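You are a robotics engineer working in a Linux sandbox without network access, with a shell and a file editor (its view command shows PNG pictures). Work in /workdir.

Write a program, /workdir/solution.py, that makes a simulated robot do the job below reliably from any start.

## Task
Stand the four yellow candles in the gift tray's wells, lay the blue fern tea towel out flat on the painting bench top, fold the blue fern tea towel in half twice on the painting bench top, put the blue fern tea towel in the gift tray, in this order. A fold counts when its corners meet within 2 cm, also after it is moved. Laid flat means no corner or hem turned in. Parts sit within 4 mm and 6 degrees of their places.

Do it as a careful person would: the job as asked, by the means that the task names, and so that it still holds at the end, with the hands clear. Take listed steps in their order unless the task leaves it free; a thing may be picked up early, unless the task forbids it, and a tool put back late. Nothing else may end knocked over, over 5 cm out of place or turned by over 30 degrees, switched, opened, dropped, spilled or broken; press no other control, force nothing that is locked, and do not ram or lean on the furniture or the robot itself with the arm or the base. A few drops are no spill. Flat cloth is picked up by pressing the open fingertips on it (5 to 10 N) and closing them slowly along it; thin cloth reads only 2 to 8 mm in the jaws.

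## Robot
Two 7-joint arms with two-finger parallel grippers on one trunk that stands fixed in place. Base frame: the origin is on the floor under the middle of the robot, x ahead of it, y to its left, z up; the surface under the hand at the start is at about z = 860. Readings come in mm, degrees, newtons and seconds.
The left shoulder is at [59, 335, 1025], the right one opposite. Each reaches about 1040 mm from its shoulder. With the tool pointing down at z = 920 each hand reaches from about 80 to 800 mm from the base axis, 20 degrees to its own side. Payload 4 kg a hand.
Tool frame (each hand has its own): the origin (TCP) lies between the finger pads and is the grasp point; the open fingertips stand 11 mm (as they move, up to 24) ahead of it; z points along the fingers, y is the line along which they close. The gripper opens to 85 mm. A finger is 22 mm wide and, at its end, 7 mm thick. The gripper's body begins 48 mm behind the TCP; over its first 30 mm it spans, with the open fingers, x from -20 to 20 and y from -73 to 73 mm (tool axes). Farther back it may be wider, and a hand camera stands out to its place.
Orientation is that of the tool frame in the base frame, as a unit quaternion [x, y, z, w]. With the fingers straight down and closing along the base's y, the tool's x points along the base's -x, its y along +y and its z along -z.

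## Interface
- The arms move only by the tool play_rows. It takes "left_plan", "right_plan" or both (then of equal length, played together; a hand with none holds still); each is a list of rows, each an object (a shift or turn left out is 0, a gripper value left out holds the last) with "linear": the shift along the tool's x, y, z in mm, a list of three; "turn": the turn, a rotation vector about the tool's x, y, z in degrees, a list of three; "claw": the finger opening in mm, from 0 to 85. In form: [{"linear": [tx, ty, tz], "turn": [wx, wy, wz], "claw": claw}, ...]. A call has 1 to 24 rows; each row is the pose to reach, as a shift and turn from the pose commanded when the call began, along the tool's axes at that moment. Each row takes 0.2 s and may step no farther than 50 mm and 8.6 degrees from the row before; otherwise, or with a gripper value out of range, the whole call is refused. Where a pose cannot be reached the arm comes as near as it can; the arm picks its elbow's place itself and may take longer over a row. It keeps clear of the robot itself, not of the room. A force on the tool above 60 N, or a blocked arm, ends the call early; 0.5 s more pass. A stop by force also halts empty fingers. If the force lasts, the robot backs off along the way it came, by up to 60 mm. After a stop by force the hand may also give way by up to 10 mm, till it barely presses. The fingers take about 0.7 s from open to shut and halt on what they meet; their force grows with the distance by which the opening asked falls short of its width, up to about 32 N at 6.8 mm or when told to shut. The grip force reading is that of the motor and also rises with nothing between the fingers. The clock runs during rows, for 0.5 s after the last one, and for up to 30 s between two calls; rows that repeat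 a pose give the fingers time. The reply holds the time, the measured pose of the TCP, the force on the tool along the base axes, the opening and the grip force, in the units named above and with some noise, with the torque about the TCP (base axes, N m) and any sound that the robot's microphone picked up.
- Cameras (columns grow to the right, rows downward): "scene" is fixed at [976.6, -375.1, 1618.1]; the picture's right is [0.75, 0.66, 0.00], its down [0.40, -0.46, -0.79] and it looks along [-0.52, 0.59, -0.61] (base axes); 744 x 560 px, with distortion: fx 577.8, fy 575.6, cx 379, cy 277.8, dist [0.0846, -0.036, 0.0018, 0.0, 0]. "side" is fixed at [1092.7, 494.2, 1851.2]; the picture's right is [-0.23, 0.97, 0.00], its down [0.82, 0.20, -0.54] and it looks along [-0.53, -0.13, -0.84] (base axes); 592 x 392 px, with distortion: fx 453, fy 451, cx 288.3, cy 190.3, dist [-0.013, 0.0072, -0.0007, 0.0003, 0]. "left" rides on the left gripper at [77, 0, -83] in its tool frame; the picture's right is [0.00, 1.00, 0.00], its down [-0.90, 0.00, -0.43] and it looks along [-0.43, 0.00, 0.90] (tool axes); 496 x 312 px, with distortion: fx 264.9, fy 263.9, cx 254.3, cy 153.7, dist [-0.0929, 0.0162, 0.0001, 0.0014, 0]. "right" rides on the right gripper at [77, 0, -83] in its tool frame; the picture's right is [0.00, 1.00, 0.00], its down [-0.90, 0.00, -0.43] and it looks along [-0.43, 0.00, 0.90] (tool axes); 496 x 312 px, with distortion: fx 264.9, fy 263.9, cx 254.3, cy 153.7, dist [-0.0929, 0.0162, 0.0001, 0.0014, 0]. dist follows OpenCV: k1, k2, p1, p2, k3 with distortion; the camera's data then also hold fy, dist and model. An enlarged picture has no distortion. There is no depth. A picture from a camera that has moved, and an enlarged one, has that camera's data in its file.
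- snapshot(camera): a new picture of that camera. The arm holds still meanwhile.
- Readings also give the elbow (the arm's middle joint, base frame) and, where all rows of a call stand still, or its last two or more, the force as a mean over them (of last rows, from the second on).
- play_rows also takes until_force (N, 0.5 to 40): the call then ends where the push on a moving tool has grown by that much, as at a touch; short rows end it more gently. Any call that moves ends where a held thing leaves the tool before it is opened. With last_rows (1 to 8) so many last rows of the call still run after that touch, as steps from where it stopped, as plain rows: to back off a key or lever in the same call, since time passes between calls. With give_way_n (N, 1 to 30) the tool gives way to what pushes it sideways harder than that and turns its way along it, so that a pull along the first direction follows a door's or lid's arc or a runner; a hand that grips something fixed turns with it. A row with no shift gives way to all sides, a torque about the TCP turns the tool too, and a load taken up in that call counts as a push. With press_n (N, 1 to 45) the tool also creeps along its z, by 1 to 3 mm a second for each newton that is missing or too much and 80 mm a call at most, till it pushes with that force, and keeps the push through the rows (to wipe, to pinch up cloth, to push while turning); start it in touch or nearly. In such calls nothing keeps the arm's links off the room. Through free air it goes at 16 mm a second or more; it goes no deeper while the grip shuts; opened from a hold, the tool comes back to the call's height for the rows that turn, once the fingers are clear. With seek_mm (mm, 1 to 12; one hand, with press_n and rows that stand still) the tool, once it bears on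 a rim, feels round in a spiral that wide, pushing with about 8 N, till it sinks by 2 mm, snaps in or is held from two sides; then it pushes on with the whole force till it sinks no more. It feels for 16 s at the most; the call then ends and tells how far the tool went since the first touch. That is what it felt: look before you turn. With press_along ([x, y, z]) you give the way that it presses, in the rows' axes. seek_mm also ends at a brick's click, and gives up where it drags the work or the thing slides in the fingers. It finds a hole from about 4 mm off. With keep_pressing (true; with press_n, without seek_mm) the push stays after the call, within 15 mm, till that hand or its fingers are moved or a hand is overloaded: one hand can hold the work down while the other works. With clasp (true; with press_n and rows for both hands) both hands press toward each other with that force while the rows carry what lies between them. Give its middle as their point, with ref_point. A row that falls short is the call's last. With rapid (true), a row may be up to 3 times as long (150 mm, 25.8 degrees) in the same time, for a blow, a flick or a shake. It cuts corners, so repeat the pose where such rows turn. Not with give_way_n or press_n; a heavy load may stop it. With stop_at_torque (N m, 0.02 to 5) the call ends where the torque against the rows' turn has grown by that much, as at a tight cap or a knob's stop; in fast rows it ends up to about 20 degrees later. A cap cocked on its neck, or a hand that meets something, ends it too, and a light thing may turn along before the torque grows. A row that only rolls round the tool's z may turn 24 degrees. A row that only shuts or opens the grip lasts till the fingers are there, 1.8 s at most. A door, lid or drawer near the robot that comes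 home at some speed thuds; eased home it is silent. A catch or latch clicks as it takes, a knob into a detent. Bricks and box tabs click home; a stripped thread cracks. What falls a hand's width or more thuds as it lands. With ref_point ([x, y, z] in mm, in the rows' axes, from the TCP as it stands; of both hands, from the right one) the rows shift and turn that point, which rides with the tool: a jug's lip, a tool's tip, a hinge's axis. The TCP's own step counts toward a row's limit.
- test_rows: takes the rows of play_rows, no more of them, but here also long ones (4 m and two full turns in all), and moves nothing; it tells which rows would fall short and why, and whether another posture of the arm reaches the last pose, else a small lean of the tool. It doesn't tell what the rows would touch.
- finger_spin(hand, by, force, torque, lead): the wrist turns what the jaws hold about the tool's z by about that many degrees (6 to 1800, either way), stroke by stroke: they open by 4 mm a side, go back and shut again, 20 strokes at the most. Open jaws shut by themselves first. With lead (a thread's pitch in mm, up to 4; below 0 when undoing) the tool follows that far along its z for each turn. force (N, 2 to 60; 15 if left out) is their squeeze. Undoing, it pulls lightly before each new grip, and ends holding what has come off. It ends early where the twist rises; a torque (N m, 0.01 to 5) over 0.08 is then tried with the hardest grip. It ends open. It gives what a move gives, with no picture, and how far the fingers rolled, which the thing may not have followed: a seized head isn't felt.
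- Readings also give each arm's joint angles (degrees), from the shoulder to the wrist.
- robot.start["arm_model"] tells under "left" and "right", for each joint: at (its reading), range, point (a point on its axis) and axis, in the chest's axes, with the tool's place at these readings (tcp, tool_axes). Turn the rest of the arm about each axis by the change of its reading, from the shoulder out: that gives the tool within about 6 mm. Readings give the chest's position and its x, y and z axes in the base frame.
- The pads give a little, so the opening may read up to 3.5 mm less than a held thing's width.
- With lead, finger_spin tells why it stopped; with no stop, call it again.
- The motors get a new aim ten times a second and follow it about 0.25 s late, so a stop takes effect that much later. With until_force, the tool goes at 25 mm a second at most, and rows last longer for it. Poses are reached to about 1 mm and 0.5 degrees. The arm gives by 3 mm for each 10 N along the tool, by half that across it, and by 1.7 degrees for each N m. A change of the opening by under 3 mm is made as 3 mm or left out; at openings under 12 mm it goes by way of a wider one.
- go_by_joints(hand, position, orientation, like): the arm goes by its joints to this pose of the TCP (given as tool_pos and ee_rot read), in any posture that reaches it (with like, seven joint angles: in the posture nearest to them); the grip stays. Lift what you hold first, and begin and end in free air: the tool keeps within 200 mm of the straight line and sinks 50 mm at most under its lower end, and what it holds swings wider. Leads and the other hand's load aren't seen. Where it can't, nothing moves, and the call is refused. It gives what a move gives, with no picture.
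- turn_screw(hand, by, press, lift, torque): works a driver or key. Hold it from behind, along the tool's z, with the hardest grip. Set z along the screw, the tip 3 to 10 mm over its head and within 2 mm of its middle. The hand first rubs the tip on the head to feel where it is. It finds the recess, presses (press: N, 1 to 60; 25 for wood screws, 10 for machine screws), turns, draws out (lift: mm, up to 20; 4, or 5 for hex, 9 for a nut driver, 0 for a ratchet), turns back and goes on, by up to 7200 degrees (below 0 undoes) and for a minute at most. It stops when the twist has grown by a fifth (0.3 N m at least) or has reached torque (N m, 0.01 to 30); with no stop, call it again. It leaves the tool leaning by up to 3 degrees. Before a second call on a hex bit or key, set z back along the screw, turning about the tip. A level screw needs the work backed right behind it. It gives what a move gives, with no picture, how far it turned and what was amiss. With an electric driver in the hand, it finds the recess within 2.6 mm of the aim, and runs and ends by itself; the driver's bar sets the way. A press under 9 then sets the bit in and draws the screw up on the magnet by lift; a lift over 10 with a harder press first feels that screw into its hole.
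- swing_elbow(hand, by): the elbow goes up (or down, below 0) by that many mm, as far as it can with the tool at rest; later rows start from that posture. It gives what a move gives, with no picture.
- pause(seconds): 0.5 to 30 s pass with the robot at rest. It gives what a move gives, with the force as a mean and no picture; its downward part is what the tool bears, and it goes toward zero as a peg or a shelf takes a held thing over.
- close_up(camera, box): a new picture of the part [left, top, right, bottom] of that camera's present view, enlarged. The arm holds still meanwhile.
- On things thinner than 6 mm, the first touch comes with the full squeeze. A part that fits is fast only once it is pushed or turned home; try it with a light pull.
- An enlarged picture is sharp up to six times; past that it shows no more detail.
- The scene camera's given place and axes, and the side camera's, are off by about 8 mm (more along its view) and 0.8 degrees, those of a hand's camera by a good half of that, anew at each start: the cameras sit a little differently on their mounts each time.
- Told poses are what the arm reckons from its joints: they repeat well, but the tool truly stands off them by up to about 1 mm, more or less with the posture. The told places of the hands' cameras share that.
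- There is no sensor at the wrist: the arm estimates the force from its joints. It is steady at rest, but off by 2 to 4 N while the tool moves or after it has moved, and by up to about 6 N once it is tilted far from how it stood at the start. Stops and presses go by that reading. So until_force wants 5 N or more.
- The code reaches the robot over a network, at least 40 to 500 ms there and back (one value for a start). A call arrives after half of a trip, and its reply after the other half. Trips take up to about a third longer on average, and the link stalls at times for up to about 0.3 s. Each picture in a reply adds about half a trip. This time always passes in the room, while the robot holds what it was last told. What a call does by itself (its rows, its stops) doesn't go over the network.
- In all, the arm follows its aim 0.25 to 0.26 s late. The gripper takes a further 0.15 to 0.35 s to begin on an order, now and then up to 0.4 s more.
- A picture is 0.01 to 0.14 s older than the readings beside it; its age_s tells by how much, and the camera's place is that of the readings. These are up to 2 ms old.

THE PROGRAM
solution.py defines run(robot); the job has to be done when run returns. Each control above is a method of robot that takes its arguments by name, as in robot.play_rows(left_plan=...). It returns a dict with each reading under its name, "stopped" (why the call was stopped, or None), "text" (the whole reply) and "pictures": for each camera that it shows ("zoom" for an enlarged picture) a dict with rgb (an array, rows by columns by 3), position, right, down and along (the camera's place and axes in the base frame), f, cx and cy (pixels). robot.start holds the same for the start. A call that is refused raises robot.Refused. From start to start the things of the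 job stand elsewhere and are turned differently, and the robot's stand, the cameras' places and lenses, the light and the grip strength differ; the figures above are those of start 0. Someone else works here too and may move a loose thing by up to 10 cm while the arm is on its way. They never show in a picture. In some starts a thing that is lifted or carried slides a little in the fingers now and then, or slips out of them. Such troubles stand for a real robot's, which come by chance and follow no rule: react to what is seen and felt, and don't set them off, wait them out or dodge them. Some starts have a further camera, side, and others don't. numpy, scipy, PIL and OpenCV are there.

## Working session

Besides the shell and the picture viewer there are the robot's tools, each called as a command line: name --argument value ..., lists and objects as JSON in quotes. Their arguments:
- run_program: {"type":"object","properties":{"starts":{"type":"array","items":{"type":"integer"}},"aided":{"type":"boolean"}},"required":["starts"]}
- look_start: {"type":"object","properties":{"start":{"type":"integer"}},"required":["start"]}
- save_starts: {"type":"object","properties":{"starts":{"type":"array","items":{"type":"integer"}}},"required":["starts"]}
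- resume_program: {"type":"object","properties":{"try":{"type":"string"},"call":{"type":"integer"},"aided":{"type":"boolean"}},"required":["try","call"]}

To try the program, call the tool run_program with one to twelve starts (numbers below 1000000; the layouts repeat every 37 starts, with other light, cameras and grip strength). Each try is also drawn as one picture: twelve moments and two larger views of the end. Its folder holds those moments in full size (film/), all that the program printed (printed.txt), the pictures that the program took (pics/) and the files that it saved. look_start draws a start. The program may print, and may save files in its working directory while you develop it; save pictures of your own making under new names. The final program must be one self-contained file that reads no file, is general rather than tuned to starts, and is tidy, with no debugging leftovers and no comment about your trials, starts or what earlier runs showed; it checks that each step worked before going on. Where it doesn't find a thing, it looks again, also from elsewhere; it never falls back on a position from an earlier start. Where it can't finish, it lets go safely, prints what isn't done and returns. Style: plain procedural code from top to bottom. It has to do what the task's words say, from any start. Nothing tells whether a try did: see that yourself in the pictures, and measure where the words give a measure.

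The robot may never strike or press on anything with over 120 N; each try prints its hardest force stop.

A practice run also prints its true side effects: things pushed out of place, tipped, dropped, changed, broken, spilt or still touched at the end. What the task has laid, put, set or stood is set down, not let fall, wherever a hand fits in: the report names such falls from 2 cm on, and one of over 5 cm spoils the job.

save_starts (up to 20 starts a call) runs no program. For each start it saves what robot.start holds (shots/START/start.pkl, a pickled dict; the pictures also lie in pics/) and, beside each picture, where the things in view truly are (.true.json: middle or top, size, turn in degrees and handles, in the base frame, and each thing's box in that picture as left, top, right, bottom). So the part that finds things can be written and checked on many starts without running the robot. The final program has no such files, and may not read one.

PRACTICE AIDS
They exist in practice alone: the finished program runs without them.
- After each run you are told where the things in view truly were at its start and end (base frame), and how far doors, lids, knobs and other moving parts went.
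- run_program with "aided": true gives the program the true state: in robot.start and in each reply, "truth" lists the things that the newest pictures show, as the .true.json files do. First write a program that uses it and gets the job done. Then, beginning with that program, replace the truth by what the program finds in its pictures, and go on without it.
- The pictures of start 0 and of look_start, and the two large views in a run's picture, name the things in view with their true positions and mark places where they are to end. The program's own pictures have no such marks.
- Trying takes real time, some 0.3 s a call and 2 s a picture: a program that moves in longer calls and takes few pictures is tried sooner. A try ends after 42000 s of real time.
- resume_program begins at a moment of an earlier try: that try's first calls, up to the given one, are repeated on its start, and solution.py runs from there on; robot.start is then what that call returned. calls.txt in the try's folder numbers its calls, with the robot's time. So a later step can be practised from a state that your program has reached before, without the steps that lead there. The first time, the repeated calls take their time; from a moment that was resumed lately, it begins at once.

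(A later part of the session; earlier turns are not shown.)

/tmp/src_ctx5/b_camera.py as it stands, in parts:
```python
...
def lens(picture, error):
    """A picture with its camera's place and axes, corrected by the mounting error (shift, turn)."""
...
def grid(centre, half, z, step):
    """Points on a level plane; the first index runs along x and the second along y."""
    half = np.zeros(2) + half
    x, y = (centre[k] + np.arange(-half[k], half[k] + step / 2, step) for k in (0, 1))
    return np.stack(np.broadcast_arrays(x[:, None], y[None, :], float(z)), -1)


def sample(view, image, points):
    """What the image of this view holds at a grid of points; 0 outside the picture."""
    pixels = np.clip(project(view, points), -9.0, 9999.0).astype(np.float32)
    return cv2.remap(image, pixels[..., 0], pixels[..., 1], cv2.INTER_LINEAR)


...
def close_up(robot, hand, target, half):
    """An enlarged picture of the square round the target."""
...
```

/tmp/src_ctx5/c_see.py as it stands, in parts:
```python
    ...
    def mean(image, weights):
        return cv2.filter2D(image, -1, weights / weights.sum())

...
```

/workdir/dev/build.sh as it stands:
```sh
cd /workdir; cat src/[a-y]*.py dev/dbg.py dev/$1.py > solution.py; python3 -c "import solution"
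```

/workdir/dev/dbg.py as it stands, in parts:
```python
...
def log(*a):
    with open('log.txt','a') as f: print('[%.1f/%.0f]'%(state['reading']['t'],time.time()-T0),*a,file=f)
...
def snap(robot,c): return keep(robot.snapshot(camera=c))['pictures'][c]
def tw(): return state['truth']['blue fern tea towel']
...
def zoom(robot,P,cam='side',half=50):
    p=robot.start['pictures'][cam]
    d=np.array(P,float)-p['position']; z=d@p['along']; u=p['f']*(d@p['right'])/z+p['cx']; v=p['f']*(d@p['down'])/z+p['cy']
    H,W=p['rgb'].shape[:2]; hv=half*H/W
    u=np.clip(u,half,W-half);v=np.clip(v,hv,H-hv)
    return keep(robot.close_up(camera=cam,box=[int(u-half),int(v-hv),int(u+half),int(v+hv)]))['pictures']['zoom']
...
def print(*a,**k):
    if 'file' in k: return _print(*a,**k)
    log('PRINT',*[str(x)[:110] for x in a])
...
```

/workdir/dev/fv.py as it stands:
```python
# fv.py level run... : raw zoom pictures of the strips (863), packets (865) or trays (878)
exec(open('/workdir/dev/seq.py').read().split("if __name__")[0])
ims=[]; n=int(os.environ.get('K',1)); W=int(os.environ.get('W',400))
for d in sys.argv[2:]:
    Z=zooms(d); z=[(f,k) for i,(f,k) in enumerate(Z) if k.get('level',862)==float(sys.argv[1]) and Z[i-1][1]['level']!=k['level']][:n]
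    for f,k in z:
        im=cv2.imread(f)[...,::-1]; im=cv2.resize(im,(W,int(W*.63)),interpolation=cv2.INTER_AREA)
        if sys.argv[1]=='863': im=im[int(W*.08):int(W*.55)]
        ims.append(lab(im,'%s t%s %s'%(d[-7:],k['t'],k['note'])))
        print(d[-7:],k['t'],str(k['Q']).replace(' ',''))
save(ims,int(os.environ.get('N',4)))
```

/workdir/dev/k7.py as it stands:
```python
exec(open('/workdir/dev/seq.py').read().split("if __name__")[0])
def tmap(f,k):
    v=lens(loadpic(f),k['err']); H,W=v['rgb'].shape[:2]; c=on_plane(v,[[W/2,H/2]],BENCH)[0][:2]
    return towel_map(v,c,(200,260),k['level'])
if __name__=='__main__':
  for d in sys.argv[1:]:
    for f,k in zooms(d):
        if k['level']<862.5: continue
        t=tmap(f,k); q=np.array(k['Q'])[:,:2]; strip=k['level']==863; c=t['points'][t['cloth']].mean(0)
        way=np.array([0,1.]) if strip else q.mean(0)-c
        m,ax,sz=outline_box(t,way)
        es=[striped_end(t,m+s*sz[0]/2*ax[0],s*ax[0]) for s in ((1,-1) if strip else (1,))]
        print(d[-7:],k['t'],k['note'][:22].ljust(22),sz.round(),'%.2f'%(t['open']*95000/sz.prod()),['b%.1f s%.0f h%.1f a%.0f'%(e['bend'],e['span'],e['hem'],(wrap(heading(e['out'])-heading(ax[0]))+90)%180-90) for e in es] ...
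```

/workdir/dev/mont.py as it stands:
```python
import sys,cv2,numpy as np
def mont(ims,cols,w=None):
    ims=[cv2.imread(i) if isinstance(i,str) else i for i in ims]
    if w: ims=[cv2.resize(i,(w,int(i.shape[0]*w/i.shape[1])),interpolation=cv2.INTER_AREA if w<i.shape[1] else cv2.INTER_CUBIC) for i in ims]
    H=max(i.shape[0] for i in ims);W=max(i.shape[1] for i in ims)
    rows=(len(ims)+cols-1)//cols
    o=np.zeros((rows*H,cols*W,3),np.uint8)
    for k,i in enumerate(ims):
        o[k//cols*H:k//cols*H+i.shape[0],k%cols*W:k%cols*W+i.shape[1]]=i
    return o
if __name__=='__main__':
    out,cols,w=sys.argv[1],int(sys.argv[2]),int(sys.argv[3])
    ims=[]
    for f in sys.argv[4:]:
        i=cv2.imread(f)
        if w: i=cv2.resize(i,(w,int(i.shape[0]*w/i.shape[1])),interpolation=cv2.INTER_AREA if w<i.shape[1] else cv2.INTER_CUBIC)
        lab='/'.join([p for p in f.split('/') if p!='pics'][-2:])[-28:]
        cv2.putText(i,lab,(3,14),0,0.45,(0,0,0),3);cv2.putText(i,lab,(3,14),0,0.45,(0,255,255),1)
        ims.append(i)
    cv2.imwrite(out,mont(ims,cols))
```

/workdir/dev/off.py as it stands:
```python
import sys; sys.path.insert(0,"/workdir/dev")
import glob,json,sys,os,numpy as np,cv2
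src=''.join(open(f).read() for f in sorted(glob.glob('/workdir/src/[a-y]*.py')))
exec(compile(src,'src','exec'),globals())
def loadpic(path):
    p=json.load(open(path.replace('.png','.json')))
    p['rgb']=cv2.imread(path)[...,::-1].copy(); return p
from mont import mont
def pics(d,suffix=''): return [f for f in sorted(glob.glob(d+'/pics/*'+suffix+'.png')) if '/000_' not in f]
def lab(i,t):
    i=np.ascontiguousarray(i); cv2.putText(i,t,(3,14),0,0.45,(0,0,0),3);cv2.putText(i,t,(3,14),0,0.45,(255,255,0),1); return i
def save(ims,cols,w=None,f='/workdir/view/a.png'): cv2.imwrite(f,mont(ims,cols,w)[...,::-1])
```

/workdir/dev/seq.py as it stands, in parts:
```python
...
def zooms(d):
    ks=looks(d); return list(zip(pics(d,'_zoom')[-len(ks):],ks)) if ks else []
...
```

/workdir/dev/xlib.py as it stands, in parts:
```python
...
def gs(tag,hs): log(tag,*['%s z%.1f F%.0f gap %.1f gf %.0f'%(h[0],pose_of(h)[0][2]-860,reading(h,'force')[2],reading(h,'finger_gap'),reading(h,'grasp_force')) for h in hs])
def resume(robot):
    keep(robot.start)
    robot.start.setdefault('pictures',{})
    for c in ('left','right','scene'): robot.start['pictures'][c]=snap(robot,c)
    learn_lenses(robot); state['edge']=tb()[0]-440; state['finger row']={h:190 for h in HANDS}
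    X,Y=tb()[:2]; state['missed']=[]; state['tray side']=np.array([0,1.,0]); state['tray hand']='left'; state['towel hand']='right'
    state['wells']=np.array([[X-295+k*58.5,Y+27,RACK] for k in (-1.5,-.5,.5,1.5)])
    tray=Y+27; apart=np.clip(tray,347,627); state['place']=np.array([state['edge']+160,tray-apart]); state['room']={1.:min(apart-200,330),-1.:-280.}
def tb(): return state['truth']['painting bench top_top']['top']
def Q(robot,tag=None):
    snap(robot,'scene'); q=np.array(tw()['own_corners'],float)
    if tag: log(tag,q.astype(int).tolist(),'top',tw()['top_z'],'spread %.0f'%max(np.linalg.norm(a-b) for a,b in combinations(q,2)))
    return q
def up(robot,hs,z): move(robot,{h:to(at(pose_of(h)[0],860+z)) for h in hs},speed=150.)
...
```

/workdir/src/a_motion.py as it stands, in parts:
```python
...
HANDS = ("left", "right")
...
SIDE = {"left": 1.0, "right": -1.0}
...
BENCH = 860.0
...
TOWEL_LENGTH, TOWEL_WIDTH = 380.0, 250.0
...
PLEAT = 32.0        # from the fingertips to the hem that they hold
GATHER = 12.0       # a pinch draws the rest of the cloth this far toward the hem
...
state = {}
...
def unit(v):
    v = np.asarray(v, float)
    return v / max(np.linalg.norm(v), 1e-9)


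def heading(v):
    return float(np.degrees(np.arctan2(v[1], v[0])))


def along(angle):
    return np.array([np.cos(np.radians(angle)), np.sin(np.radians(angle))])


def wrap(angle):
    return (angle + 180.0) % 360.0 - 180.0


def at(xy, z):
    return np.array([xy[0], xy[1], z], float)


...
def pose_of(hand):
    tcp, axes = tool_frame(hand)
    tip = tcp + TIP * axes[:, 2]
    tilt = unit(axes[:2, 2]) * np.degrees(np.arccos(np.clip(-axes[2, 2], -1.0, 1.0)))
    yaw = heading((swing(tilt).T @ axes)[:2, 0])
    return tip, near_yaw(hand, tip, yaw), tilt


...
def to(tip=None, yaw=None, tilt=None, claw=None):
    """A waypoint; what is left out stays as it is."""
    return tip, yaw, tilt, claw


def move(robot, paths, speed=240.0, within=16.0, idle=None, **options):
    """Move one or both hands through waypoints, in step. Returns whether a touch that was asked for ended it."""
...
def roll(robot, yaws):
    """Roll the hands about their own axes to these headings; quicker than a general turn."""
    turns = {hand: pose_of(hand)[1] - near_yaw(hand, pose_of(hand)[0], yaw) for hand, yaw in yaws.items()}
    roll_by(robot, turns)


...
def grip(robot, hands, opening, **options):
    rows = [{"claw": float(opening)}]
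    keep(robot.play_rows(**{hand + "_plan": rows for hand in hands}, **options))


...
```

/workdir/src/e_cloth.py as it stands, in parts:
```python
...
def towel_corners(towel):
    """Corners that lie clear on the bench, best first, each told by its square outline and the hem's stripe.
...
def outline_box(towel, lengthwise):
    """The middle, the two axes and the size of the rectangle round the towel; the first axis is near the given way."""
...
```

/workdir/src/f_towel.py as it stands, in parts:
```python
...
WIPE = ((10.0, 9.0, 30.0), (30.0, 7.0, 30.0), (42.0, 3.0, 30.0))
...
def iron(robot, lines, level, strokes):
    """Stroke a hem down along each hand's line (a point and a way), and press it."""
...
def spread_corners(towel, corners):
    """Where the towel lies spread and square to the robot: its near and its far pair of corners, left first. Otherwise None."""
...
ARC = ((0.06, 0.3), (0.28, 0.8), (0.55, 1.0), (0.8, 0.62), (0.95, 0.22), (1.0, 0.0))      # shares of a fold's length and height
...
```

```bash
cd /workdir; sed -i "s/state\['missed'\]=\[\]/state['tried']=[]/; s/np.clip(tray,347,627)/np.clip(tray,355,627)/" dev/xlib.py
cat > dev/x6.py <<'E'
exec(open('/workdir/dev/xlib.py').read())
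def peek(robot,tag,cams=('side',)):
    m=(pose_of('left')[0]+pose_of('right')[0])/2
    for c in cams:
        p=robot.start['pictures'][c]; zoom(robot,m-[10,0,10],c,p['f']*210/np.linalg.norm(m-p['position']))
    gs(tag,HANDS)
def fars(robot):
    q=Q(robot); i=tw().get('i')
    if 'fi' not in state:
        k=np.argsort(-q[:,0])[:2]; state['fi']=k[np.argsort(-q[k,1])]
    return q[state['fi'],:2]
def pairs(robot):
    q=Q(robot); log('pairs %.0f %.0f'%(np.linalg.norm(q[0]-q[1]),np.linalg.norm(q[2]-q[3])),q.astype(int).tolist())
def fold(robot,W=None,leans=(1.5,7,14,20,24,25),end=13.,H=80.,wipe=WIPE,claw=30.,back=PLEAT,stops=(2,4,5)):
    robot.start['pictures']['side']=snap(robot,'side')
    tips=np.array([pose_of(h)[0][:2] for h in HANDS]); half=(W or np.linalg.norm(tips[0]-tips[1]))/2
    far=fars(robot); log('W',np.linalg.norm(tips[0]-tips[1]))
    def beside(hem,offset):
        way=unit(hem[0]-hem[1]); return {h:(hem.mean(0)+SIDE[h]*half*way+offset*along(heading(way)-90.),heading(SIDE[h]*way)) for h in HANDS}
    ahead=along(heading(tips[0]-tips[1])-90)
    peek(robot,'pinched')
    far=far-max(far[:,0].min()+GATHER-state['edge']-165.,GATHER)*ahead+GATHER*ahead
    starts=beside(far,PLEAT-TOWEL_WIDTH)
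    move(robot,{h:to(at(tips.mean(0)+SIDE[h]*half*unit(tips[0]-tips[1]),BENCH+30.)) for h in HANDS},speed=120.)
    peek(robot,'lifted')
    path={h:[] for h in HANDS}
    for k,(share,lift) in enumerate(ARC):
        ends=beside(far,-back)
        for h in HANDS: path[h].append(to(at(starts[h][0]+share*(ends[h][0]-starts[h][0]),BENCH+end+lift*H),starts[h][1]+share*wrap(ends[h][1]-starts[h][1]),-leans[k]*ahead))
        if k in stops:
            move(robot,path,speed=120. if k<3 else 150.); path={h:[] for h in HANDS}; peek(robot,'arc %d'%k)
            if k==2: far=fars(robot)
    lines={h:(pose_of(h)[0][:2],ahead) for h in HANDS}
    grip(robot,HANDS,claw); peek(robot,'opened')
    iron(robot,lines,BENCH+2.,wipe); up(robot,HANDS,70); peek(robot,'wiped'); pairs(robot)
E
sh dev/build.sh x6; printf 'fold(robot)\nfold(robot,W=338.)\nfold(robot,W=338.,leans=(20,45,50,45,35,25))\n' > dev/queue.txt
```

```text
(no output)
```

resume_program --try "037_start34" --call 77 --aided true

```text
start 34: the program ran to its end; ended at 190 s after 22 calls; force stops 0; side effects: none; picture: runs/038_start34/film.png
truly, at the start (base frame, mm): beeswax votive middle [447.0, 195.0, 898.0], turned -90.0 degrees; beeswax votive middle [512.0, 195.0, 898.0], turned -90.0 degrees; beeswax votive middle [577.0, 195.0, 898.0], turned -90.0 degrees; beeswax votive middle [629.0, 169.0, 898.0], turned 72.0 degrees; blue fern tea towel middle [542.0, -368.0, 878.0], its own corners [[464.0, -474.0, 861.0], [569.0, -424.0, 861.0], [673.0, -362.0, 861.0], [469.0, -266.0, 861.0]], 32% lying open; painting bench top top [840.0, 250.0, 860.0], turned -90.0 degrees; gift tray top [545.0, 397.0, 872.0], turned -90.0 degrees; gift parts board middle [545.0, 330.0, 864.0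], turned -90.0 degrees; gift tray middle [545.0, 370.0, 881.0], turned -90.0 degrees
truly, at the end (base frame, mm): beeswax votive middle [447.0, 195.0, 898.0], turned -90.0 degrees; beeswax votive middle [512.0, 195.0, 898.0], turned -90.0 degrees; beeswax votive middle [577.0, 195.0, 898.0], turned -90.0 degrees; beeswax votive middle [629.0, 169.0, 898.0], turned 72.0 degrees; blue fern tea towel middle [534.0, -68.0, 863.0], its own corners [[581.0, -243.0, 880.0], [592.0, -236.0, 861.0], [586.0, 121.0, 861.0], [529.0, 120.0, 869.0]], 49% lying open; painting bench top top [840.0, 250.0, 860.0], turned -90.0 degrees; gift tray top [545.0, 397.0, 872.0], turned -90.0 degrees; glass muller middle [830.0, -250.0, 910.0], turned 90.0 degrees; gift parts board middle [545.0, 330.0, 864.0], turned -90.0 degrees; gift tray middle [545.0, 370.0, 881.0], turned -90.0 degrees; wooden palette middle [780.0, -430.0, 862.0], turned -86.0 degrees; wide priming brush middle [811.0, 450.0, 866.0], turned -92.0 degrees; rinsing jar middle [990.0, 30.0, 910.0], turned 90.0 degrees; glass mulling slab middle [1020.0, -250.0, 865.0], turned -90.0 degrees
truly, parts that move: painting bench top far right drawer slides from 0 (shut) to 601 (open) mm: 0 at the start, 0 to 0 on the way, 0 at the end; painting bench bottom far right drawer slides from 0 (shut) to 601 (open) mm: 0 at the start, 0 to 0 on the way, 0 at the end; painting bench top right drawer slides from 0 (shut) to 601 (open) mm: 0 at the start, 0 to 0 on the way, 0 at the end; painting bench bottom right drawer slides from 0 (shut) to 601 (open) mm: 0 at the start, 0 to 0 on the way, 0 at the end
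```

resume_program --try "037_start34" --call 77 --aided true

```text
start 34: the program ran to its end; ended at 189 s after 22 calls; force stops 0; side effects: none; picture: runs/039_start34/film.png
truly, at the start (base frame, mm): beeswax votive middle [447.0, 195.0, 898.0], turned -90.0 degrees; beeswax votive middle [512.0, 195.0, 898.0], turned -90.0 degrees; beeswax votive middle [577.0, 195.0, 898.0], turned -90.0 degrees; beeswax votive middle [629.0, 169.0, 898.0], turned 72.0 degrees; blue fern tea towel middle [542.0, -368.0, 878.0], its own corners [[464.0, -474.0, 861.0], [569.0, -424.0, 861.0], [673.0, -362.0, 861.0], [469.0, -266.0, 861.0]], 32% lying open; painting bench top top [840.0, 250.0, 860.0], turned -90.0 degrees; gift tray top [545.0, 397.0, 872.0], turned -90.0 degrees; gift parts board middle [545.0, 330.0, 864.0], turned -90.0 degrees; gift tray middle [545.0, 370.0, 881.0], turned -90.0 degrees
truly, at the end (base frame, mm): beeswax votive middle [447.0, 195.0, 898.0], turned -90.0 degrees; beeswax votive middle [512.0, 195.0, 898.0], turned -90.0 degrees; beeswax votive middle [577.0, 195.0, 898.0], turned -90.0 degrees; beeswax votive middle [629.0, 169.0, 898.0], turned 72.0 degrees; blue fern tea towel middle [532.0, -63.0, 864.0], its own corners [[602.0, -241.0, 879.0], [583.0, -229.0, 861.0], [588.0, 124.0, 861.0], [572.0, 130.0, 873.0]], 50% lying open; painting bench top top [840.0, 250.0, 860.0], turned -90.0 degrees; gift tray top [545.0, 397.0, 872.0], turned -90.0 degrees; gift parts board middle [545.0, 330.0, 864.0], turned -90.0 degrees; glass muller middle [830.0, -250.0, 910.0], turned 90.0 degrees; gift tray middle [545.0, 370.0, 881.0], turned -90.0 degrees; wooden palette middle [780.0, -430.0, 862.0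], turned -86.0 degrees; wide priming brush middle [811.0, 450.0, 866.0], turned -92.0 degrees; rinsing jar middle [990.0, 30.0, 910.0], turned 90.0 degrees; glass mulling slab middle [1020.0, -250.0, 865.0], turned -90.0 degrees
```

resume_program --try "037_start34" --call 77 --aided true

```text
start 34: the program ran to its end; ended at 190 s after 22 calls; force stops 0; side effects: none; picture: runs/040_start34/film.png
truly, at the start (base frame, mm): beeswax votive middle [447.0, 195.0, 898.0], turned -90.0 degrees; beeswax votive middle [512.0, 195.0, 898.0], turned -90.0 degrees; beeswax votive middle [577.0, 195.0, 898.0], turned -90.0 degrees; beeswax votive middle [629.0, 169.0, 898.0], turned 72.0 degrees; blue fern tea towel middle [542.0, -368.0, 878.0], its own corners [[464.0, -474.0, 861.0], [569.0, -424.0, 861.0], [673.0, -362.0, 861.0], [469.0, -266.0, 861.0]], 32% lying open; painting bench top top [840.0, 250.0, 860.0], turned -90.0 degrees; gift tray top [545.0, 397.0, 872.0], turned -90.0 degrees; gift parts board middle [545.0, 330.0, 864.0], turned -90.0 degrees; gift tray middle [545.0, 370.0, 881.0], turned -90.0 degrees
truly, at the end (base frame, mm): beeswax votive middle [447.0, 195.0, 898.0], turned -90.0 degrees; beeswax votive middle [512.0, 195.0, 898.0], turned -90.0 degrees; beeswax votive middle [577.0, 195.0, 898.0], turned -90.0 degrees; beeswax votive middle [629.0, 169.0, 898.0], turned 72.0 degrees; blue fern tea towel middle [531.0, -64.0, 864.0], its own corners [[604.0, -242.0, 876.0], [580.0, -232.0, 861.0], [585.0, 123.0, 861.0], [570.0, 129.0, 873.0]], 50% lying open; painting bench top top [840.0, 250.0, 860.0], turned -90.0 degrees; gift tray top [545.0, 397.0, 872.0], turned -90.0 degrees; gift parts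 board middle [545.0, 330.0, 864.0], turned -90.0 degrees; glass muller middle [830.0, -250.0, 910.0], turned 90.0 degrees; gift tray middle [545.0, 370.0, 881.0], turned -90.0 degrees; wooden palette middle [780.0, -430.0, 862.0], turned -86.0 degrees; wide priming brush middle [811.0, 450.0, 866.0], turned -92.0 degrees; rinsing jar middle [990.0, 30.0, 910.0], turned 90.0 degrees; glass mulling slab middle [1020.0, -250.0, 865.0], turned -90.0 degrees
```

```bash
cd /workdir; cat > dev/zz.py <<'E'
exec(open('/workdir/dev/off.py').read())
ims=[]
for d in sys.argv[2:]:
    d,_,sl=d.partition('@')
    fs=eval('pics(d,"_zoom")[%s]'%(sl or ':')); ims+=[lab(cv2.imread(f)[...,::-1],d[5:]+' '+os.path.basename(f)[:3]) for f in fs]
save(ims,int(sys.argv[1]),int(os.environ.get('W',400)))
E
grep -h pairs runs/0{38,39,40}_start34/log.txt; W=440 python3 dev/zz.py 4 runs/038_start34@-7: runs/038_start34@-1: runs/039_start34@-6: runs/040_start34@-5:
```

```text
[189.4/753] pairs 23 58 [[581, -243, 880], [592, -236, 861], [586, 121, 861], [529, 120, 869]]
[188.3/148] pairs 29 21 [[602, -241, 879], [583, -229, 861], [588, 124, 861], [572, 130, 873]]
[189.3/136] pairs 30 20 [[604, -242, 876], [580, -232, 861], [585, 123, 861], [570, 129, 873]]
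```

View /workdir/view/a.png

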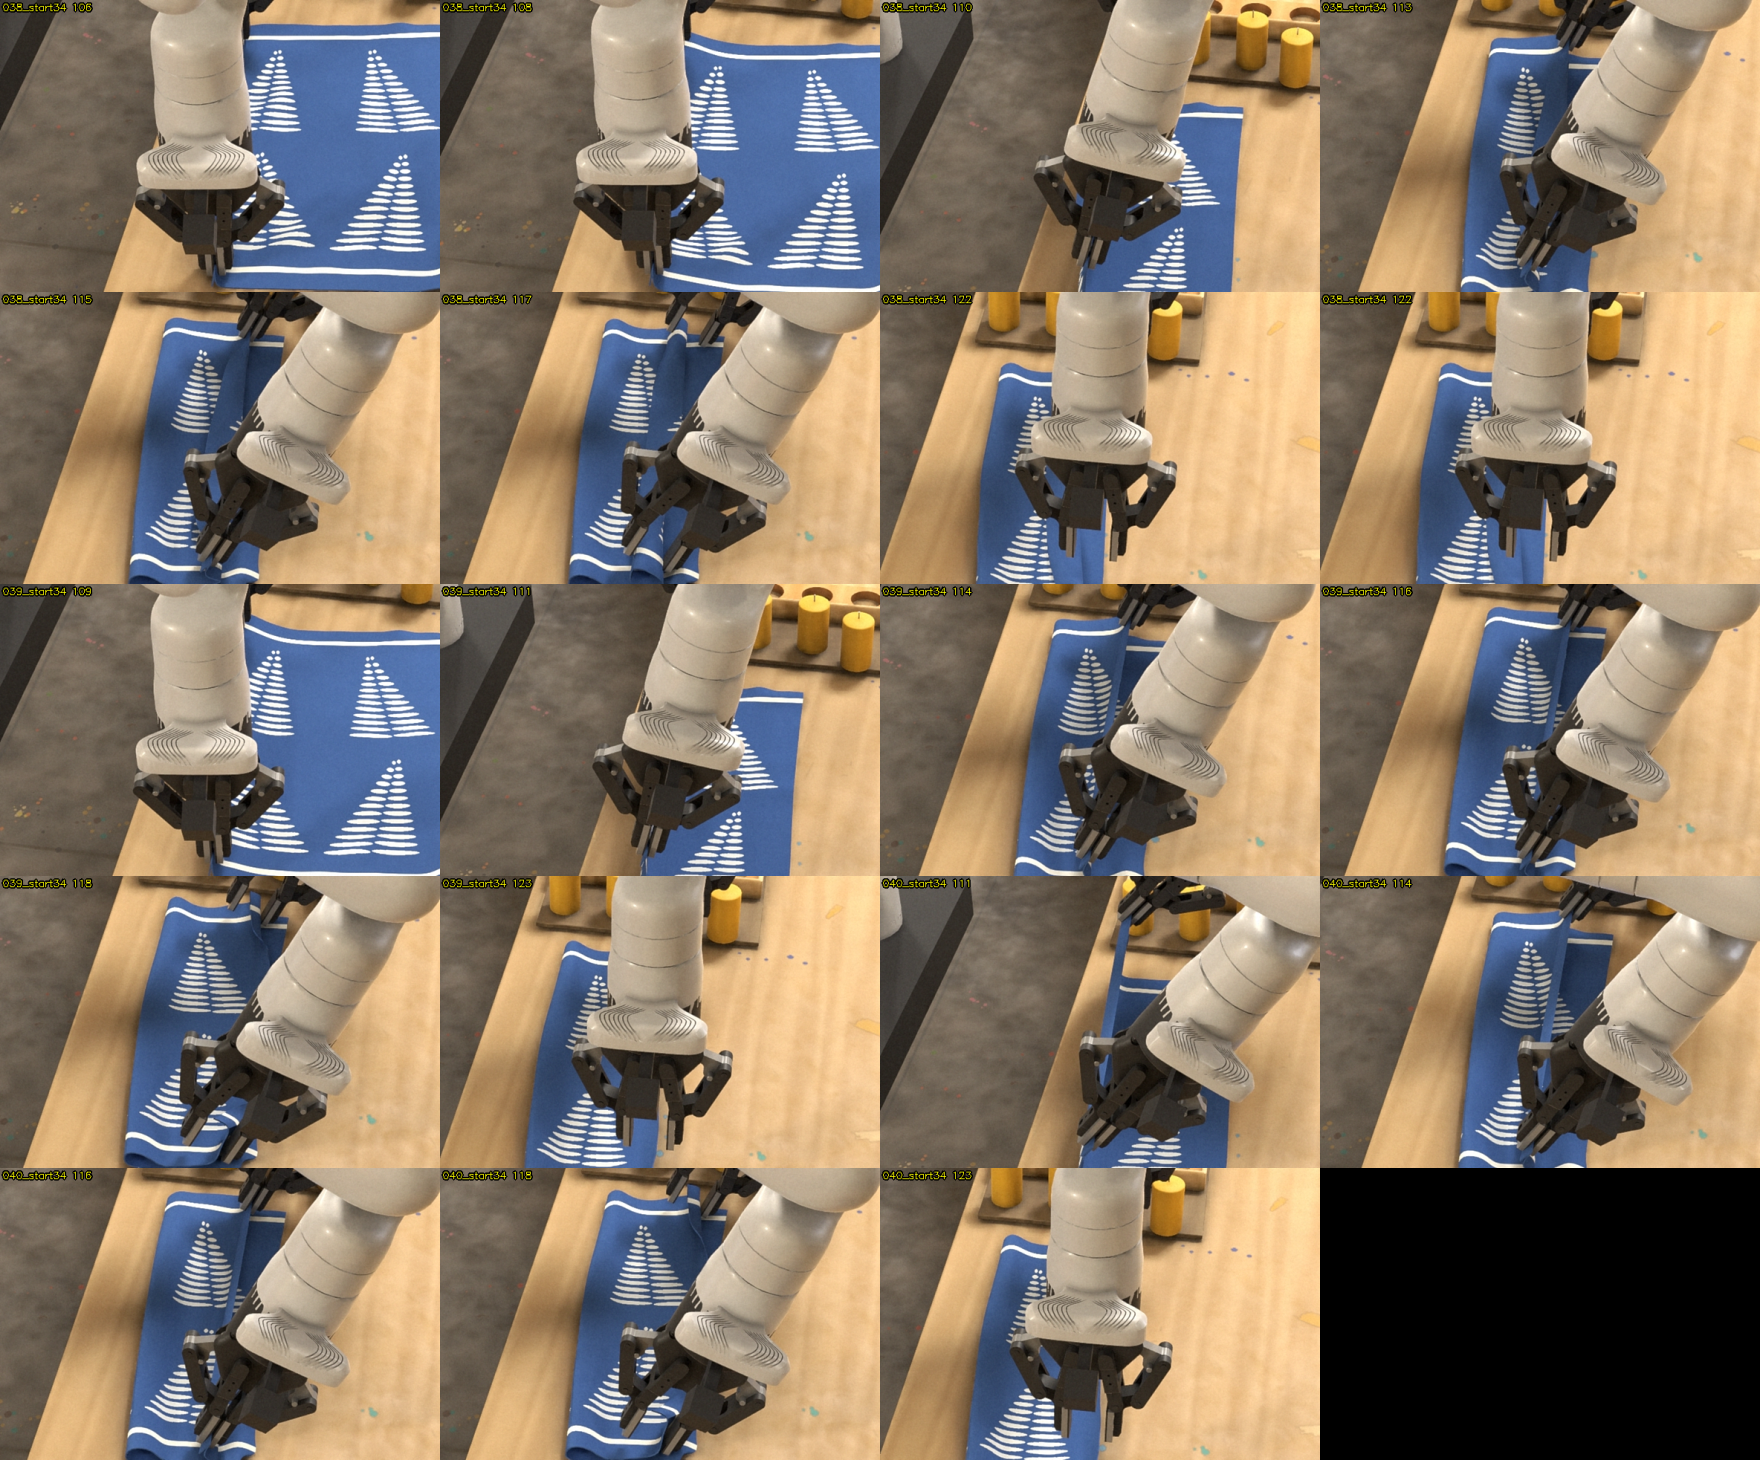

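```bash
cd /workdir; python3 - <<'E'
s=open('dev/x6.py').read()
s=s.replace("""    grip(robot,HANDS,claw); peek(robot,'opened')
    iron(robot,lines,BENCH+2.,wipe); up(robot,HANDS,70); peek(robot,'wiped'); pairs(robot)""","""    grip(robot,HANDS,claw); ends_(robot,lines)
    iron(robot,lines,BENCH+2.,wipe); up(robot,HANDS,40); ends_(robot,lines); pairs(robot)
    return lines
def ends_(robot,lines):
    for h in HANDS: close_up(robot,h,at(lines[h][0]+[10,22*SIDE[h]],868),48.)
    p=robot.start['pictures']['side']; m=at(lines['right'][0]+[10,-15],872); zoom(robot,m,'side',50)
def again(robot,lines,strokes,out=10.):
    lines={h:(p+SIDE[h]*out*along(heading(w)+90),w) for h,(p,w) in lines.items()}
    iron(robot,lines,BENCH+2.,strokes); up(robot,HANDS,40); ends_(robot,lines); pairs(robot)""")
s=s.replace("def peek(robot,tag,cams=('side',)):","def peek(robot,tag,cams=()):")
s=s.replace("stops=(2,4,5)","stops=(2,5)")
open('dev/x6.py','w').write(s)
E
sh dev/build.sh x6; printf 'again(robot,fold(robot,W=334.),((-10,36,16),(-10,13,16),(13,10,16),(25,3,16)))\n' > dev/queue.txt
```

```text
(no output)
```

resume_program --try "037_start34" --call 77 --aided true

```text
start 34: the program ran to its end; ended at 194 s after 27 calls; force stops 0; side effects: none; picture: runs/041_start34/film.png
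truly, at the start (base frame, mm): beeswax votive middle [447.0, 195.0, 898.0], turned -90.0 degrees; beeswax votive middle [512.0, 195.0, 898.0], turned -90.0 degrees; beeswax votive middle [577.0, 195.0, 898.0], turned -90.0 degrees; beeswax votive middle [629.0, 169.0, 898.0], turned 72.0 degrees; blue fern tea towel middle [542.0, -368.0, 878.0], its own corners [[464.0, -474.0, 861.0], [569.0, -424.0, 861.0], [673.0, -362.0, 861.0], [469.0, -266.0, 861.0]], 32% lying open; painting bench top top [840.0, 250.0, 860.0], turned -90.0 degrees; gift tray top [545.0, 397.0, 872.0], turned -90.0 degrees; gift parts board middle [545.0, 330.0, 864.0], turned -90.0 degrees; gift tray middle [545.0, 370.0, 881.0], turned -90.0 degrees
truly, at the end (base frame, mm): beeswax votive middle [447.0, 195.0, 898.0], turned -90.0 degrees; beeswax votive middle [512.0, 195.0, 898.0], turned -90.0 degrees; beeswax votive middle [577.0, 195.0, 898.0], turned -90.0 degrees; beeswax votive middle [629.0, 169.0, 898.0], turned 72.0 degrees; blue fern tea towel middle [535.0, -65.0, 863.0], its own corners [[611.0, -240.0, 882.0], [595.0, -229.0, 861.0], [583.0, 123.0, 861.0], [569.0, 128.0, 872.0]], 51% lying open; painting bench top top [840.0, 250.0, 860.0], turned -90.0 degrees; gift tray top [545.0, 397.0, 872.0], turned -90.0 degrees; gift parts board middle [545.0, 330.0, 864.0], turned -90.0 degrees; gift tray middle [545.0, 370.0, 881.0], turned -90.0 degrees; glass muller middle [830.0, -250.0, 910.0], turned 90.0 degrees; wooden palette middle [780.0, -430.0, 862.0], turned -86.0 degrees; wide priming brush middle [811.0, 450.0, 866.0], turned -92.0 degrees; rinsing jar middle [990.0, 30.0, 910.0], turned 90.0 degrees; glass mulling slab middle [1020.0, -250.0, 865.0], turned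 -90.0 degrees
```

```bash
cd /workdir; d=$(ls -d runs/* | tail -1); grep -h pairs $d/log.txt; W=440 python3 dev/zz.py 3 $d@-9:
```

```text
[186.9/243] pairs 29 20 [[610, -240, 883], [595, -229, 861], [584, 123, 861], [569, 128, 873]]
[193.0/283] pairs 29 18 [[611, -240, 882], [595, -229, 861], [583, 123, 861], [569, 128, 872]]
```

View /workdir/view/a.png

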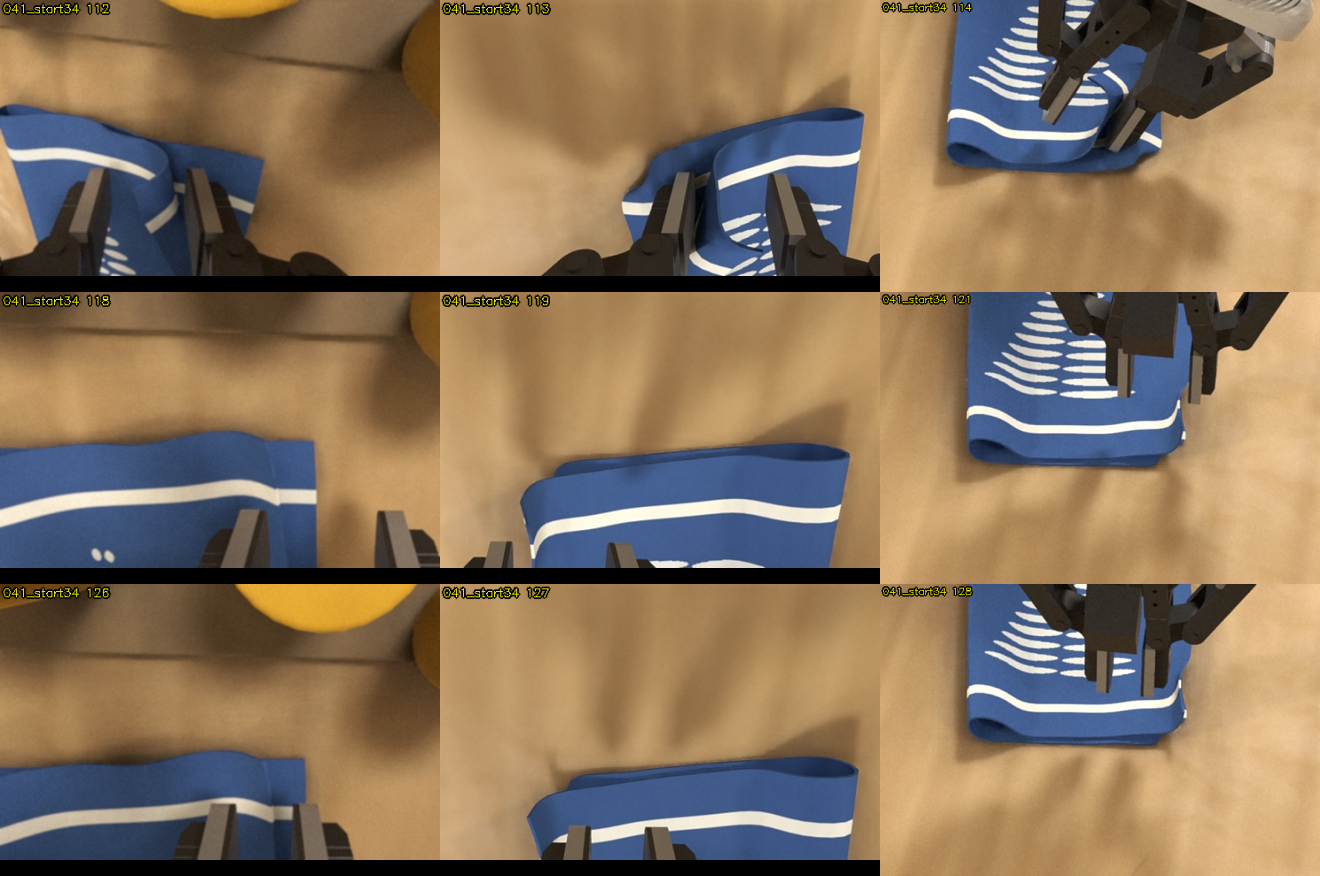

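```bash
cd /workdir
cat > dev/k9.py <<'E'
exec(open('/workdir/dev/k7.py').read().split("if __name__=='__main__':\n  for d")[0])
ims=[]
for d in sys.argv[1:]:
    for f,k in zooms(d):
        if k['level']>862.5 or float(k['open'])<.93: continue
        t=tmap(f,k); cs=towel_corners(t); state['edge']=0; pr=spread_corners(t,cs); q=np.array(k['Q'],float)
        if pr is None: continue
        c=[pr[0][0],pr[0][1],pr[1][1],pr[1][0]]; P=np.array([x['place'] for x in c]); T=q[[np.linalg.norm(q[:,:2]-p,axis=1).argmin() for p in P]]
        sd=lambda P:np.linalg.norm(P-np.roll(P,-1,0),axis=1).round().astype(int).tolist()
        acc='fold' in k['note']
        print(d[5:8],d.split('start')[1].rjust(2),k['t'].rjust(3),'A' if acc else ' ','%.3f'%t['open'],k['open'],'true',sd(T[:,:2]),(T[:,2]-860).astype(int).tolist(),'seen',sd(P),[round(x['score'],2) for x in c],np.linalg.norm(P-T[:,:2],axis=1).round().astype(int).tolist())
        if acc:
            v=lens(loadpic(f),k['err'])
            ims.append(lab(np.hstack([sample(v,v['rgb'],grid(p,32.,862,.65))[::-1,::-1] for p in P[[3,2]]]),d[5:8]+' '+d.split('start')[1]+' '+k['t']))
save(ims,7)
E
python3 dev/k9.py runs/036_start* runs/037_start* | sed 's/, /,/g'
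```

```text
036  0 352 A 1.008 1.0 true [372,253,376,251] [7,6,10,12] seen [375,256,386,255] [1.0,1.0,1.0,0.99] [0,3,6,6]
036  1 319 A 0.999 0.98 true [369,252,365,236] [8,10,10,23] seen [374,256,374,243] [0.98,1.0,1.0,0.96] [4,2,4,11]
036 24 420 A 0.998 0.99 true [371,251,372,255] [1,5,10,9] seen [371,251,375,256] [1.0,1.0,1.0,1.0] [0,3,5,1]
036 31 348 A 0.996 0.98 true [375,250,369,253] [10,2,12,6] seen [378,254,374,255] [1.0,1.0,1.0,0.95] [4,1,5,2]
036  4 270 A 1.008 1.0 true [368,253,376,251] [8,5,11,9] seen [370,256,380,256] [1.0,1.0,1.0,1.0] [3,2,2,4]
036  5 340   0.983 0.98 true [361,252,361,250] [5,5,10,1] seen [364,256,363,251] [1.0,1.0,1.0,0.85] [8,8,5,6]
036  5 358 A 0.990 0.99 true [361,254,368,250] [5,5,9,1] seen [365,257,371,248] [1.0,1.0,1.0,0.89] [8,10,5,8]
036  7 248 A 0.996 0.99 true [366,254,363,243] [12,2,1,1] seen [370,248,372,247] [0.92,1.0,0.95,1.0] [6,1,10,1]
037  1 219 A 1.004 0.99 true [371,253,369,244] [9,4,9,1] seen [374,256,373,244] [1.0,1.0,1.0,1.0] [1,3,5,1]
037 11 188 A 1.009 0.99 true [373,246,375,252] [1,4,11,11] seen [372,251,380,254] [1.0,1.0,1.0,1.0] [2,4,2,3]
037 13 198 A 0.987 0.99 true [375,254,367,237] [1,1,10,18] seen [372,254,371,241] [1.0,1.0,1.0,1.0] [3,1,2,4]
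037 17 179 A 1.006 0.99 true [372,255,374,251] [1,2,10,1] seen [369,256,378,252] [1.0,1.0,1.0,1.0] [3,3,5,0]
037 21 257 A 0.998 0.99 true [371,252,369,255] [1,5,9,5] seen [372,254,373,253] [1.0,1.0,1.0,1.0] [2,2,4,1]
037 24 245 A 0.996 1.0 true [373,253,373,251] [9,4,10,7] seen [375,254,375,254] [1.0,1.0,1.0,1.0] [3,3,3,1]
037 27 153 A 1.012 1.0 true [373,253,376,254] [1,1,11,12] seen [373,255,382,257] [1.0,1.0,1.0,1.0] [2,1,5,4]
037 31 466 A 1.004 1.0 true [365,254,373,250] [11,1,10,1] seen [367,255,375,253] [0.97,1.0,0.97,1.0] [5,1,3,1]
037 32 314 A 0.986 0.98 true [373,249,364,252] [2,2,12,3] seen [373,252,367,254] [1.0,1.0,1.0,0.98] [2,1,5,1]
037 34 141   0.973 0.97 true [375,234,358,249] [1,1,1,1] seen [374,238,361,250] [0.98,1.0,0.98,0.87] [2,3,6,4]
037 34 161 A 0.991 0.99 true [372,237,359,250] [1,1,1,1] seen [369,240,376,249] [1.0,1.0,0.93,1.0] [2,3,19,2]
037 34 377 A 0.997 0.99 true [369,242,368,242] [5,14,2,17] seen [374,247,370,250] [1.0,1.0,1.0,1.0] [2,8,3,9]
037  5 206 A 0.998 0.98 true [374,251,372,254] [2,2,10,10] seen [374,254,378,255] [1.0,1.0,1.0,1.0] [4,4,6,1]
```

View /workdir/view/a.png

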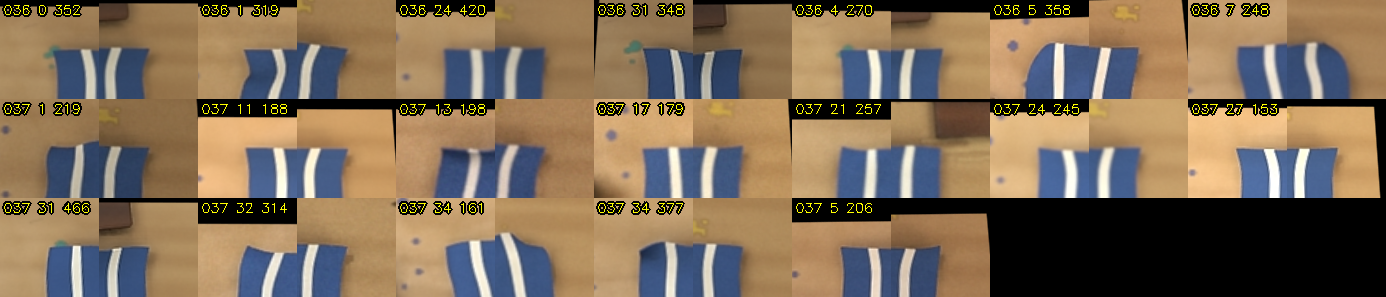

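```bash
cd /workdir; cat > dev/k10.py <<'E'
exec(open('/workdir/dev/k7.py').read().split("if __name__=='__main__':\n  for d")[0])
# true corners of strips and packets in their own frame
for d in sys.argv[1:]:
    Z=zooms(d)
    for f,k in Z:
        if k['level']<862.5: continue
        t=tmap(f,k); q=np.array(k['Q'],float); strip=k['level']==863; c=t['points'][t['cloth']].mean(0)
        m,ax,sz=outline_box(t,np.array([0,1.]) if strip else q[:,:2].mean(0)-c)
        if strip: 
            u=(q[:,:2]-m)@ax.T; u[:,0]=np.abs(u[:,0])-187; u[:,1]-=60
        else:
            u=(q[:,:2]-m)@ax.T; u[:,1]*=np.sign(u[:,1].mean()); u-=sz/2
        z=q[:,2]-k['level']+5
        print(d[5:8],d.split('start')[1].rjust(2),k['t'].rjust(3),int(k['level']),sz.round().astype(int).tolist(),np.column_stack([u,z]).round().astype(int).tolist(),k['note'].split(')')[0][2:])
E
python3 dev/k10.py runs/037_start* | sed 's/, /,/g'; K=1 W=330 N=5 python3 dev/fv.py 865 runs/037_start* >/dev/null
```

```text
037  1 256 863 [380,129] [[2,3,8],[-5,3,16],[-1,0,6],[0,3,3]] 11 4
037  1 278 863 [380,130] [[2,3,8],[-5,3,16],[-2,0,6],[0,3,3]] 11 5
037  1 290 863 [379,129] [[2,3,8],[-5,3,16],[-2,-1,6],[0,3,3]] 11 5
037  1 306 863 [371,129] [[-3,3,9],[-9,2,16],[-5,-4,6],[-3,-1,3]] 9 5
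037  1 318 863 [371,129] [[-3,3,9],[-9,2,16],[-4,-3,6],[-3,-1,3]] 9 4
037  1 335 863 [374,130] [[-1,3,9],[-7,2,16],[-4,-2,6],[-3,0,3]] 9 4
037  1 368 865 [160,261] [[-2,-22,7],[-4,-27,14],[-45,-2,8],[-25,-226,1]] 9 226
037 11 225 863 [382,130] [[2,3,8],[-3,0,11],[-1,5,10],[0,6,9]] 7 2
037 11 257 865 [193,134] [[-8,-6,1],[-13,-4,5],[0,-7,6],[-6,-5,9]] 13
037 11 293 865 [192,131] [[-11,-5,-9],[-12,-4,0],[0,-7,-4],[-5,-4,2]] 13
037 11 336 878 [191,135] [[-8,-7,0],[-11,-4,4],[1,-6,5],[-6,-4,8]] 12
037 13 231 863 [378,131] [[-3,6,13],[-1,-52,9],[0,-37,13],[-8,5,13]] 58 43
037 13 256 865 [190,128] [[-4,-1,1],[-5,-62,4],[-3,-25,2],[-9,1,2]] 63
037 13 288 865 [191,127] [[-6,-1,1],[-7,-63,5],[-3,-27,2],[-6,-3,4]] 62
037 13 312 865 [190,126] [[-11,-1,-14],[-9,-64,-7],[-7,-28,-11],[-7,-1,-4]] 63
037 13 373 865 [191,141] [[-6,-2,14],[-7,-63,18],[-3,-27,14],[-9,-1,15]] 62
037 17 220 863 [389,126] [[-11,-37,23],[1,-2,10],[-2,4,3],[2,-53,6]] 39 57
037 17 265 865 [196,120] [[-9,-35,6],[-3,0,5],[-149,-59,28],[-3,-49,6]] 158
037 17 301 865 [193,119] [[-6,-37,0],[-20,0,-28],[-145,-57,28],[0,-47,0]] 148
037 21 293 863 [383,130] [[0,3,19],[1,4,6],[-5,4,6],[-9,-18,15]] 13 24
037 21 338 865 [194,133] [[-3,-4,3],[-11,-4,17],[-13,-5,1],[-11,-20,5]] 20
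037 21 375 865 [194,132] [[0,-6,-4],[-6,-4,12],[-10,-5,-4],[-7,-22,0]] 22
037 21 421 878 [194,134] [[-2,-7,1],[-8,-5,16],[-13,-10,0],[-8,-23,4]] 22
037 24 282 863 [380,127] [[2,6,8],[-1,5,15],[0,3,12],[-1,4,7]] 8 5
037 24 312 865 [193,131] [[-9,-4,1],[-12,-2,2],[-1,-6,7],[-8,-3,11]] 13
037 24 345 865 [193,130] [[-10,-4,-8],[-12,-2,-3],[0,-7,2],[-6,-3,10]] 18
037 24 371 865 [190,130] [[-9,-5,-10],[-11,-3,-6],[2,-8,-3],[-4,-4,7]] 18
037 24 415 878 [192,131] [[-9,-2,0],[-10,-1,1],[-1,-3,7],[-7,0,10]] 11
037 27 184 863 [388,140] [[-10,9,11],[5,-19,6],[-5,-4,6],[-16,-1,19]] 32 17
037 27 214 865 [199,140] [[-22,-2,3],[-11,-29,1],[-15,-14,11],[-13,-2,3]] 30
037 27 249 865 [193,141] [[-13,-2,1],[-4,-30,1],[-8,-8,7],[-5,-3,1]] 29
037 27 272 865 [194,139] [[-13,-1,-3],[-7,-29,-13],[-8,-6,3],[-6,-2,-5]] 30
037 27 311 878 [194,139] [[-13,-5,1],[-6,-32,0],[-11,-8,7],[-8,-5,2]] 28
037 31 499 863 [383,129] [[-4,-2,5],[1,6,3],[0,6,11],[-8,-6,22]] 10 17
037 31 540 865 [190,135] [[-3,-11,15],[-7,-6,20],[-5,0,9],[-10,-3,11]] 13
037 31 570 865 [190,134] [[1,-11,1],[-2,-8,12],[-5,0,-9],[-7,-4,3]] 23
037 31 614 878 [192,134] [[-3,-9,14],[-11,-4,20],[-7,0,8],[-10,-1,11]] 13
037 32 346 863 [382,131] [[0,5,10],[-1,7,3],[-3,5,13],[-9,6,14]] 7 6
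037 32 386 865 [192,135] [[-2,-14,9],[-13,-6,19],[-13,-1,10],[-18,1,11]] 22
037 32 419 865 [193,134] [[-1,-16,2],[-10,-8,15],[-14,0,-6],[-16,-2,10]] 22
037 32 461 878 [194,136] [[-2,-14,7],[-11,-8,15],[-16,-3,6],[-19,0,8]] 21
037 34 190 863 [388,131] [[-14,-10,24],[-25,-7,3],[0,4,3],[4,-57,7]] 24 62
037 34 220 865 [217,159] [[-9,-88,10],[-19,-60,1],[-153,1,4],[-6,-102,12]] 180
037 34 407 863 [387,121] [[-13,-16,35],[-3,-10,20],[-5,-2,3],[-35,-27,5]] 19 39
037 34 435 865 [195,121] [[-19,-32,4],[-7,-1,1],[-25,-2,1],[-50,-31,2]] 52
037 34 467 865 [194,120] [[-14,-28,1],[-9,-2,-5],[-23,1,1],[-50,-29,2]] 50
037 34 488 865 [195,123] [[-17,-29,-4],[-10,-5,-7],[-27,1,-5],[-51,-32,2]] 50
037 34 510 865 [194,122] [[-15,-29,-4],[-9,-3,-5],[-26,1,-2],[-50,-34,2]] 51
037 34 551 878 [196,122] [[-10,-29,0],[-5,-2,4],[-24,2,0],[-50,-29,1]] 52
037  5 235 863 [384,130] [[-7,2,16],[-2,1,9],[2,7,10],[2,5,14]] 9 4
037  5 261 865 [192,131] [[-14,-3,2],[-10,-5,1],[-7,-5,5],[-1,-5,1]] 13
037  5 293 865 [193,137] [[-13,-2,3],[-11,-2,1],[-4,-14,5],[0,-11,1]] 16
037  5 315 865 [189,135] [[-11,-2,-6],[-12,-3,-14],[-1,-13,-7],[1,-11,-13]] 17
037  5 355 878 [190,135] [[-14,-2,1],[-13,-3,0],[-4,-12,3],[-2,-9,0]] 14
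```

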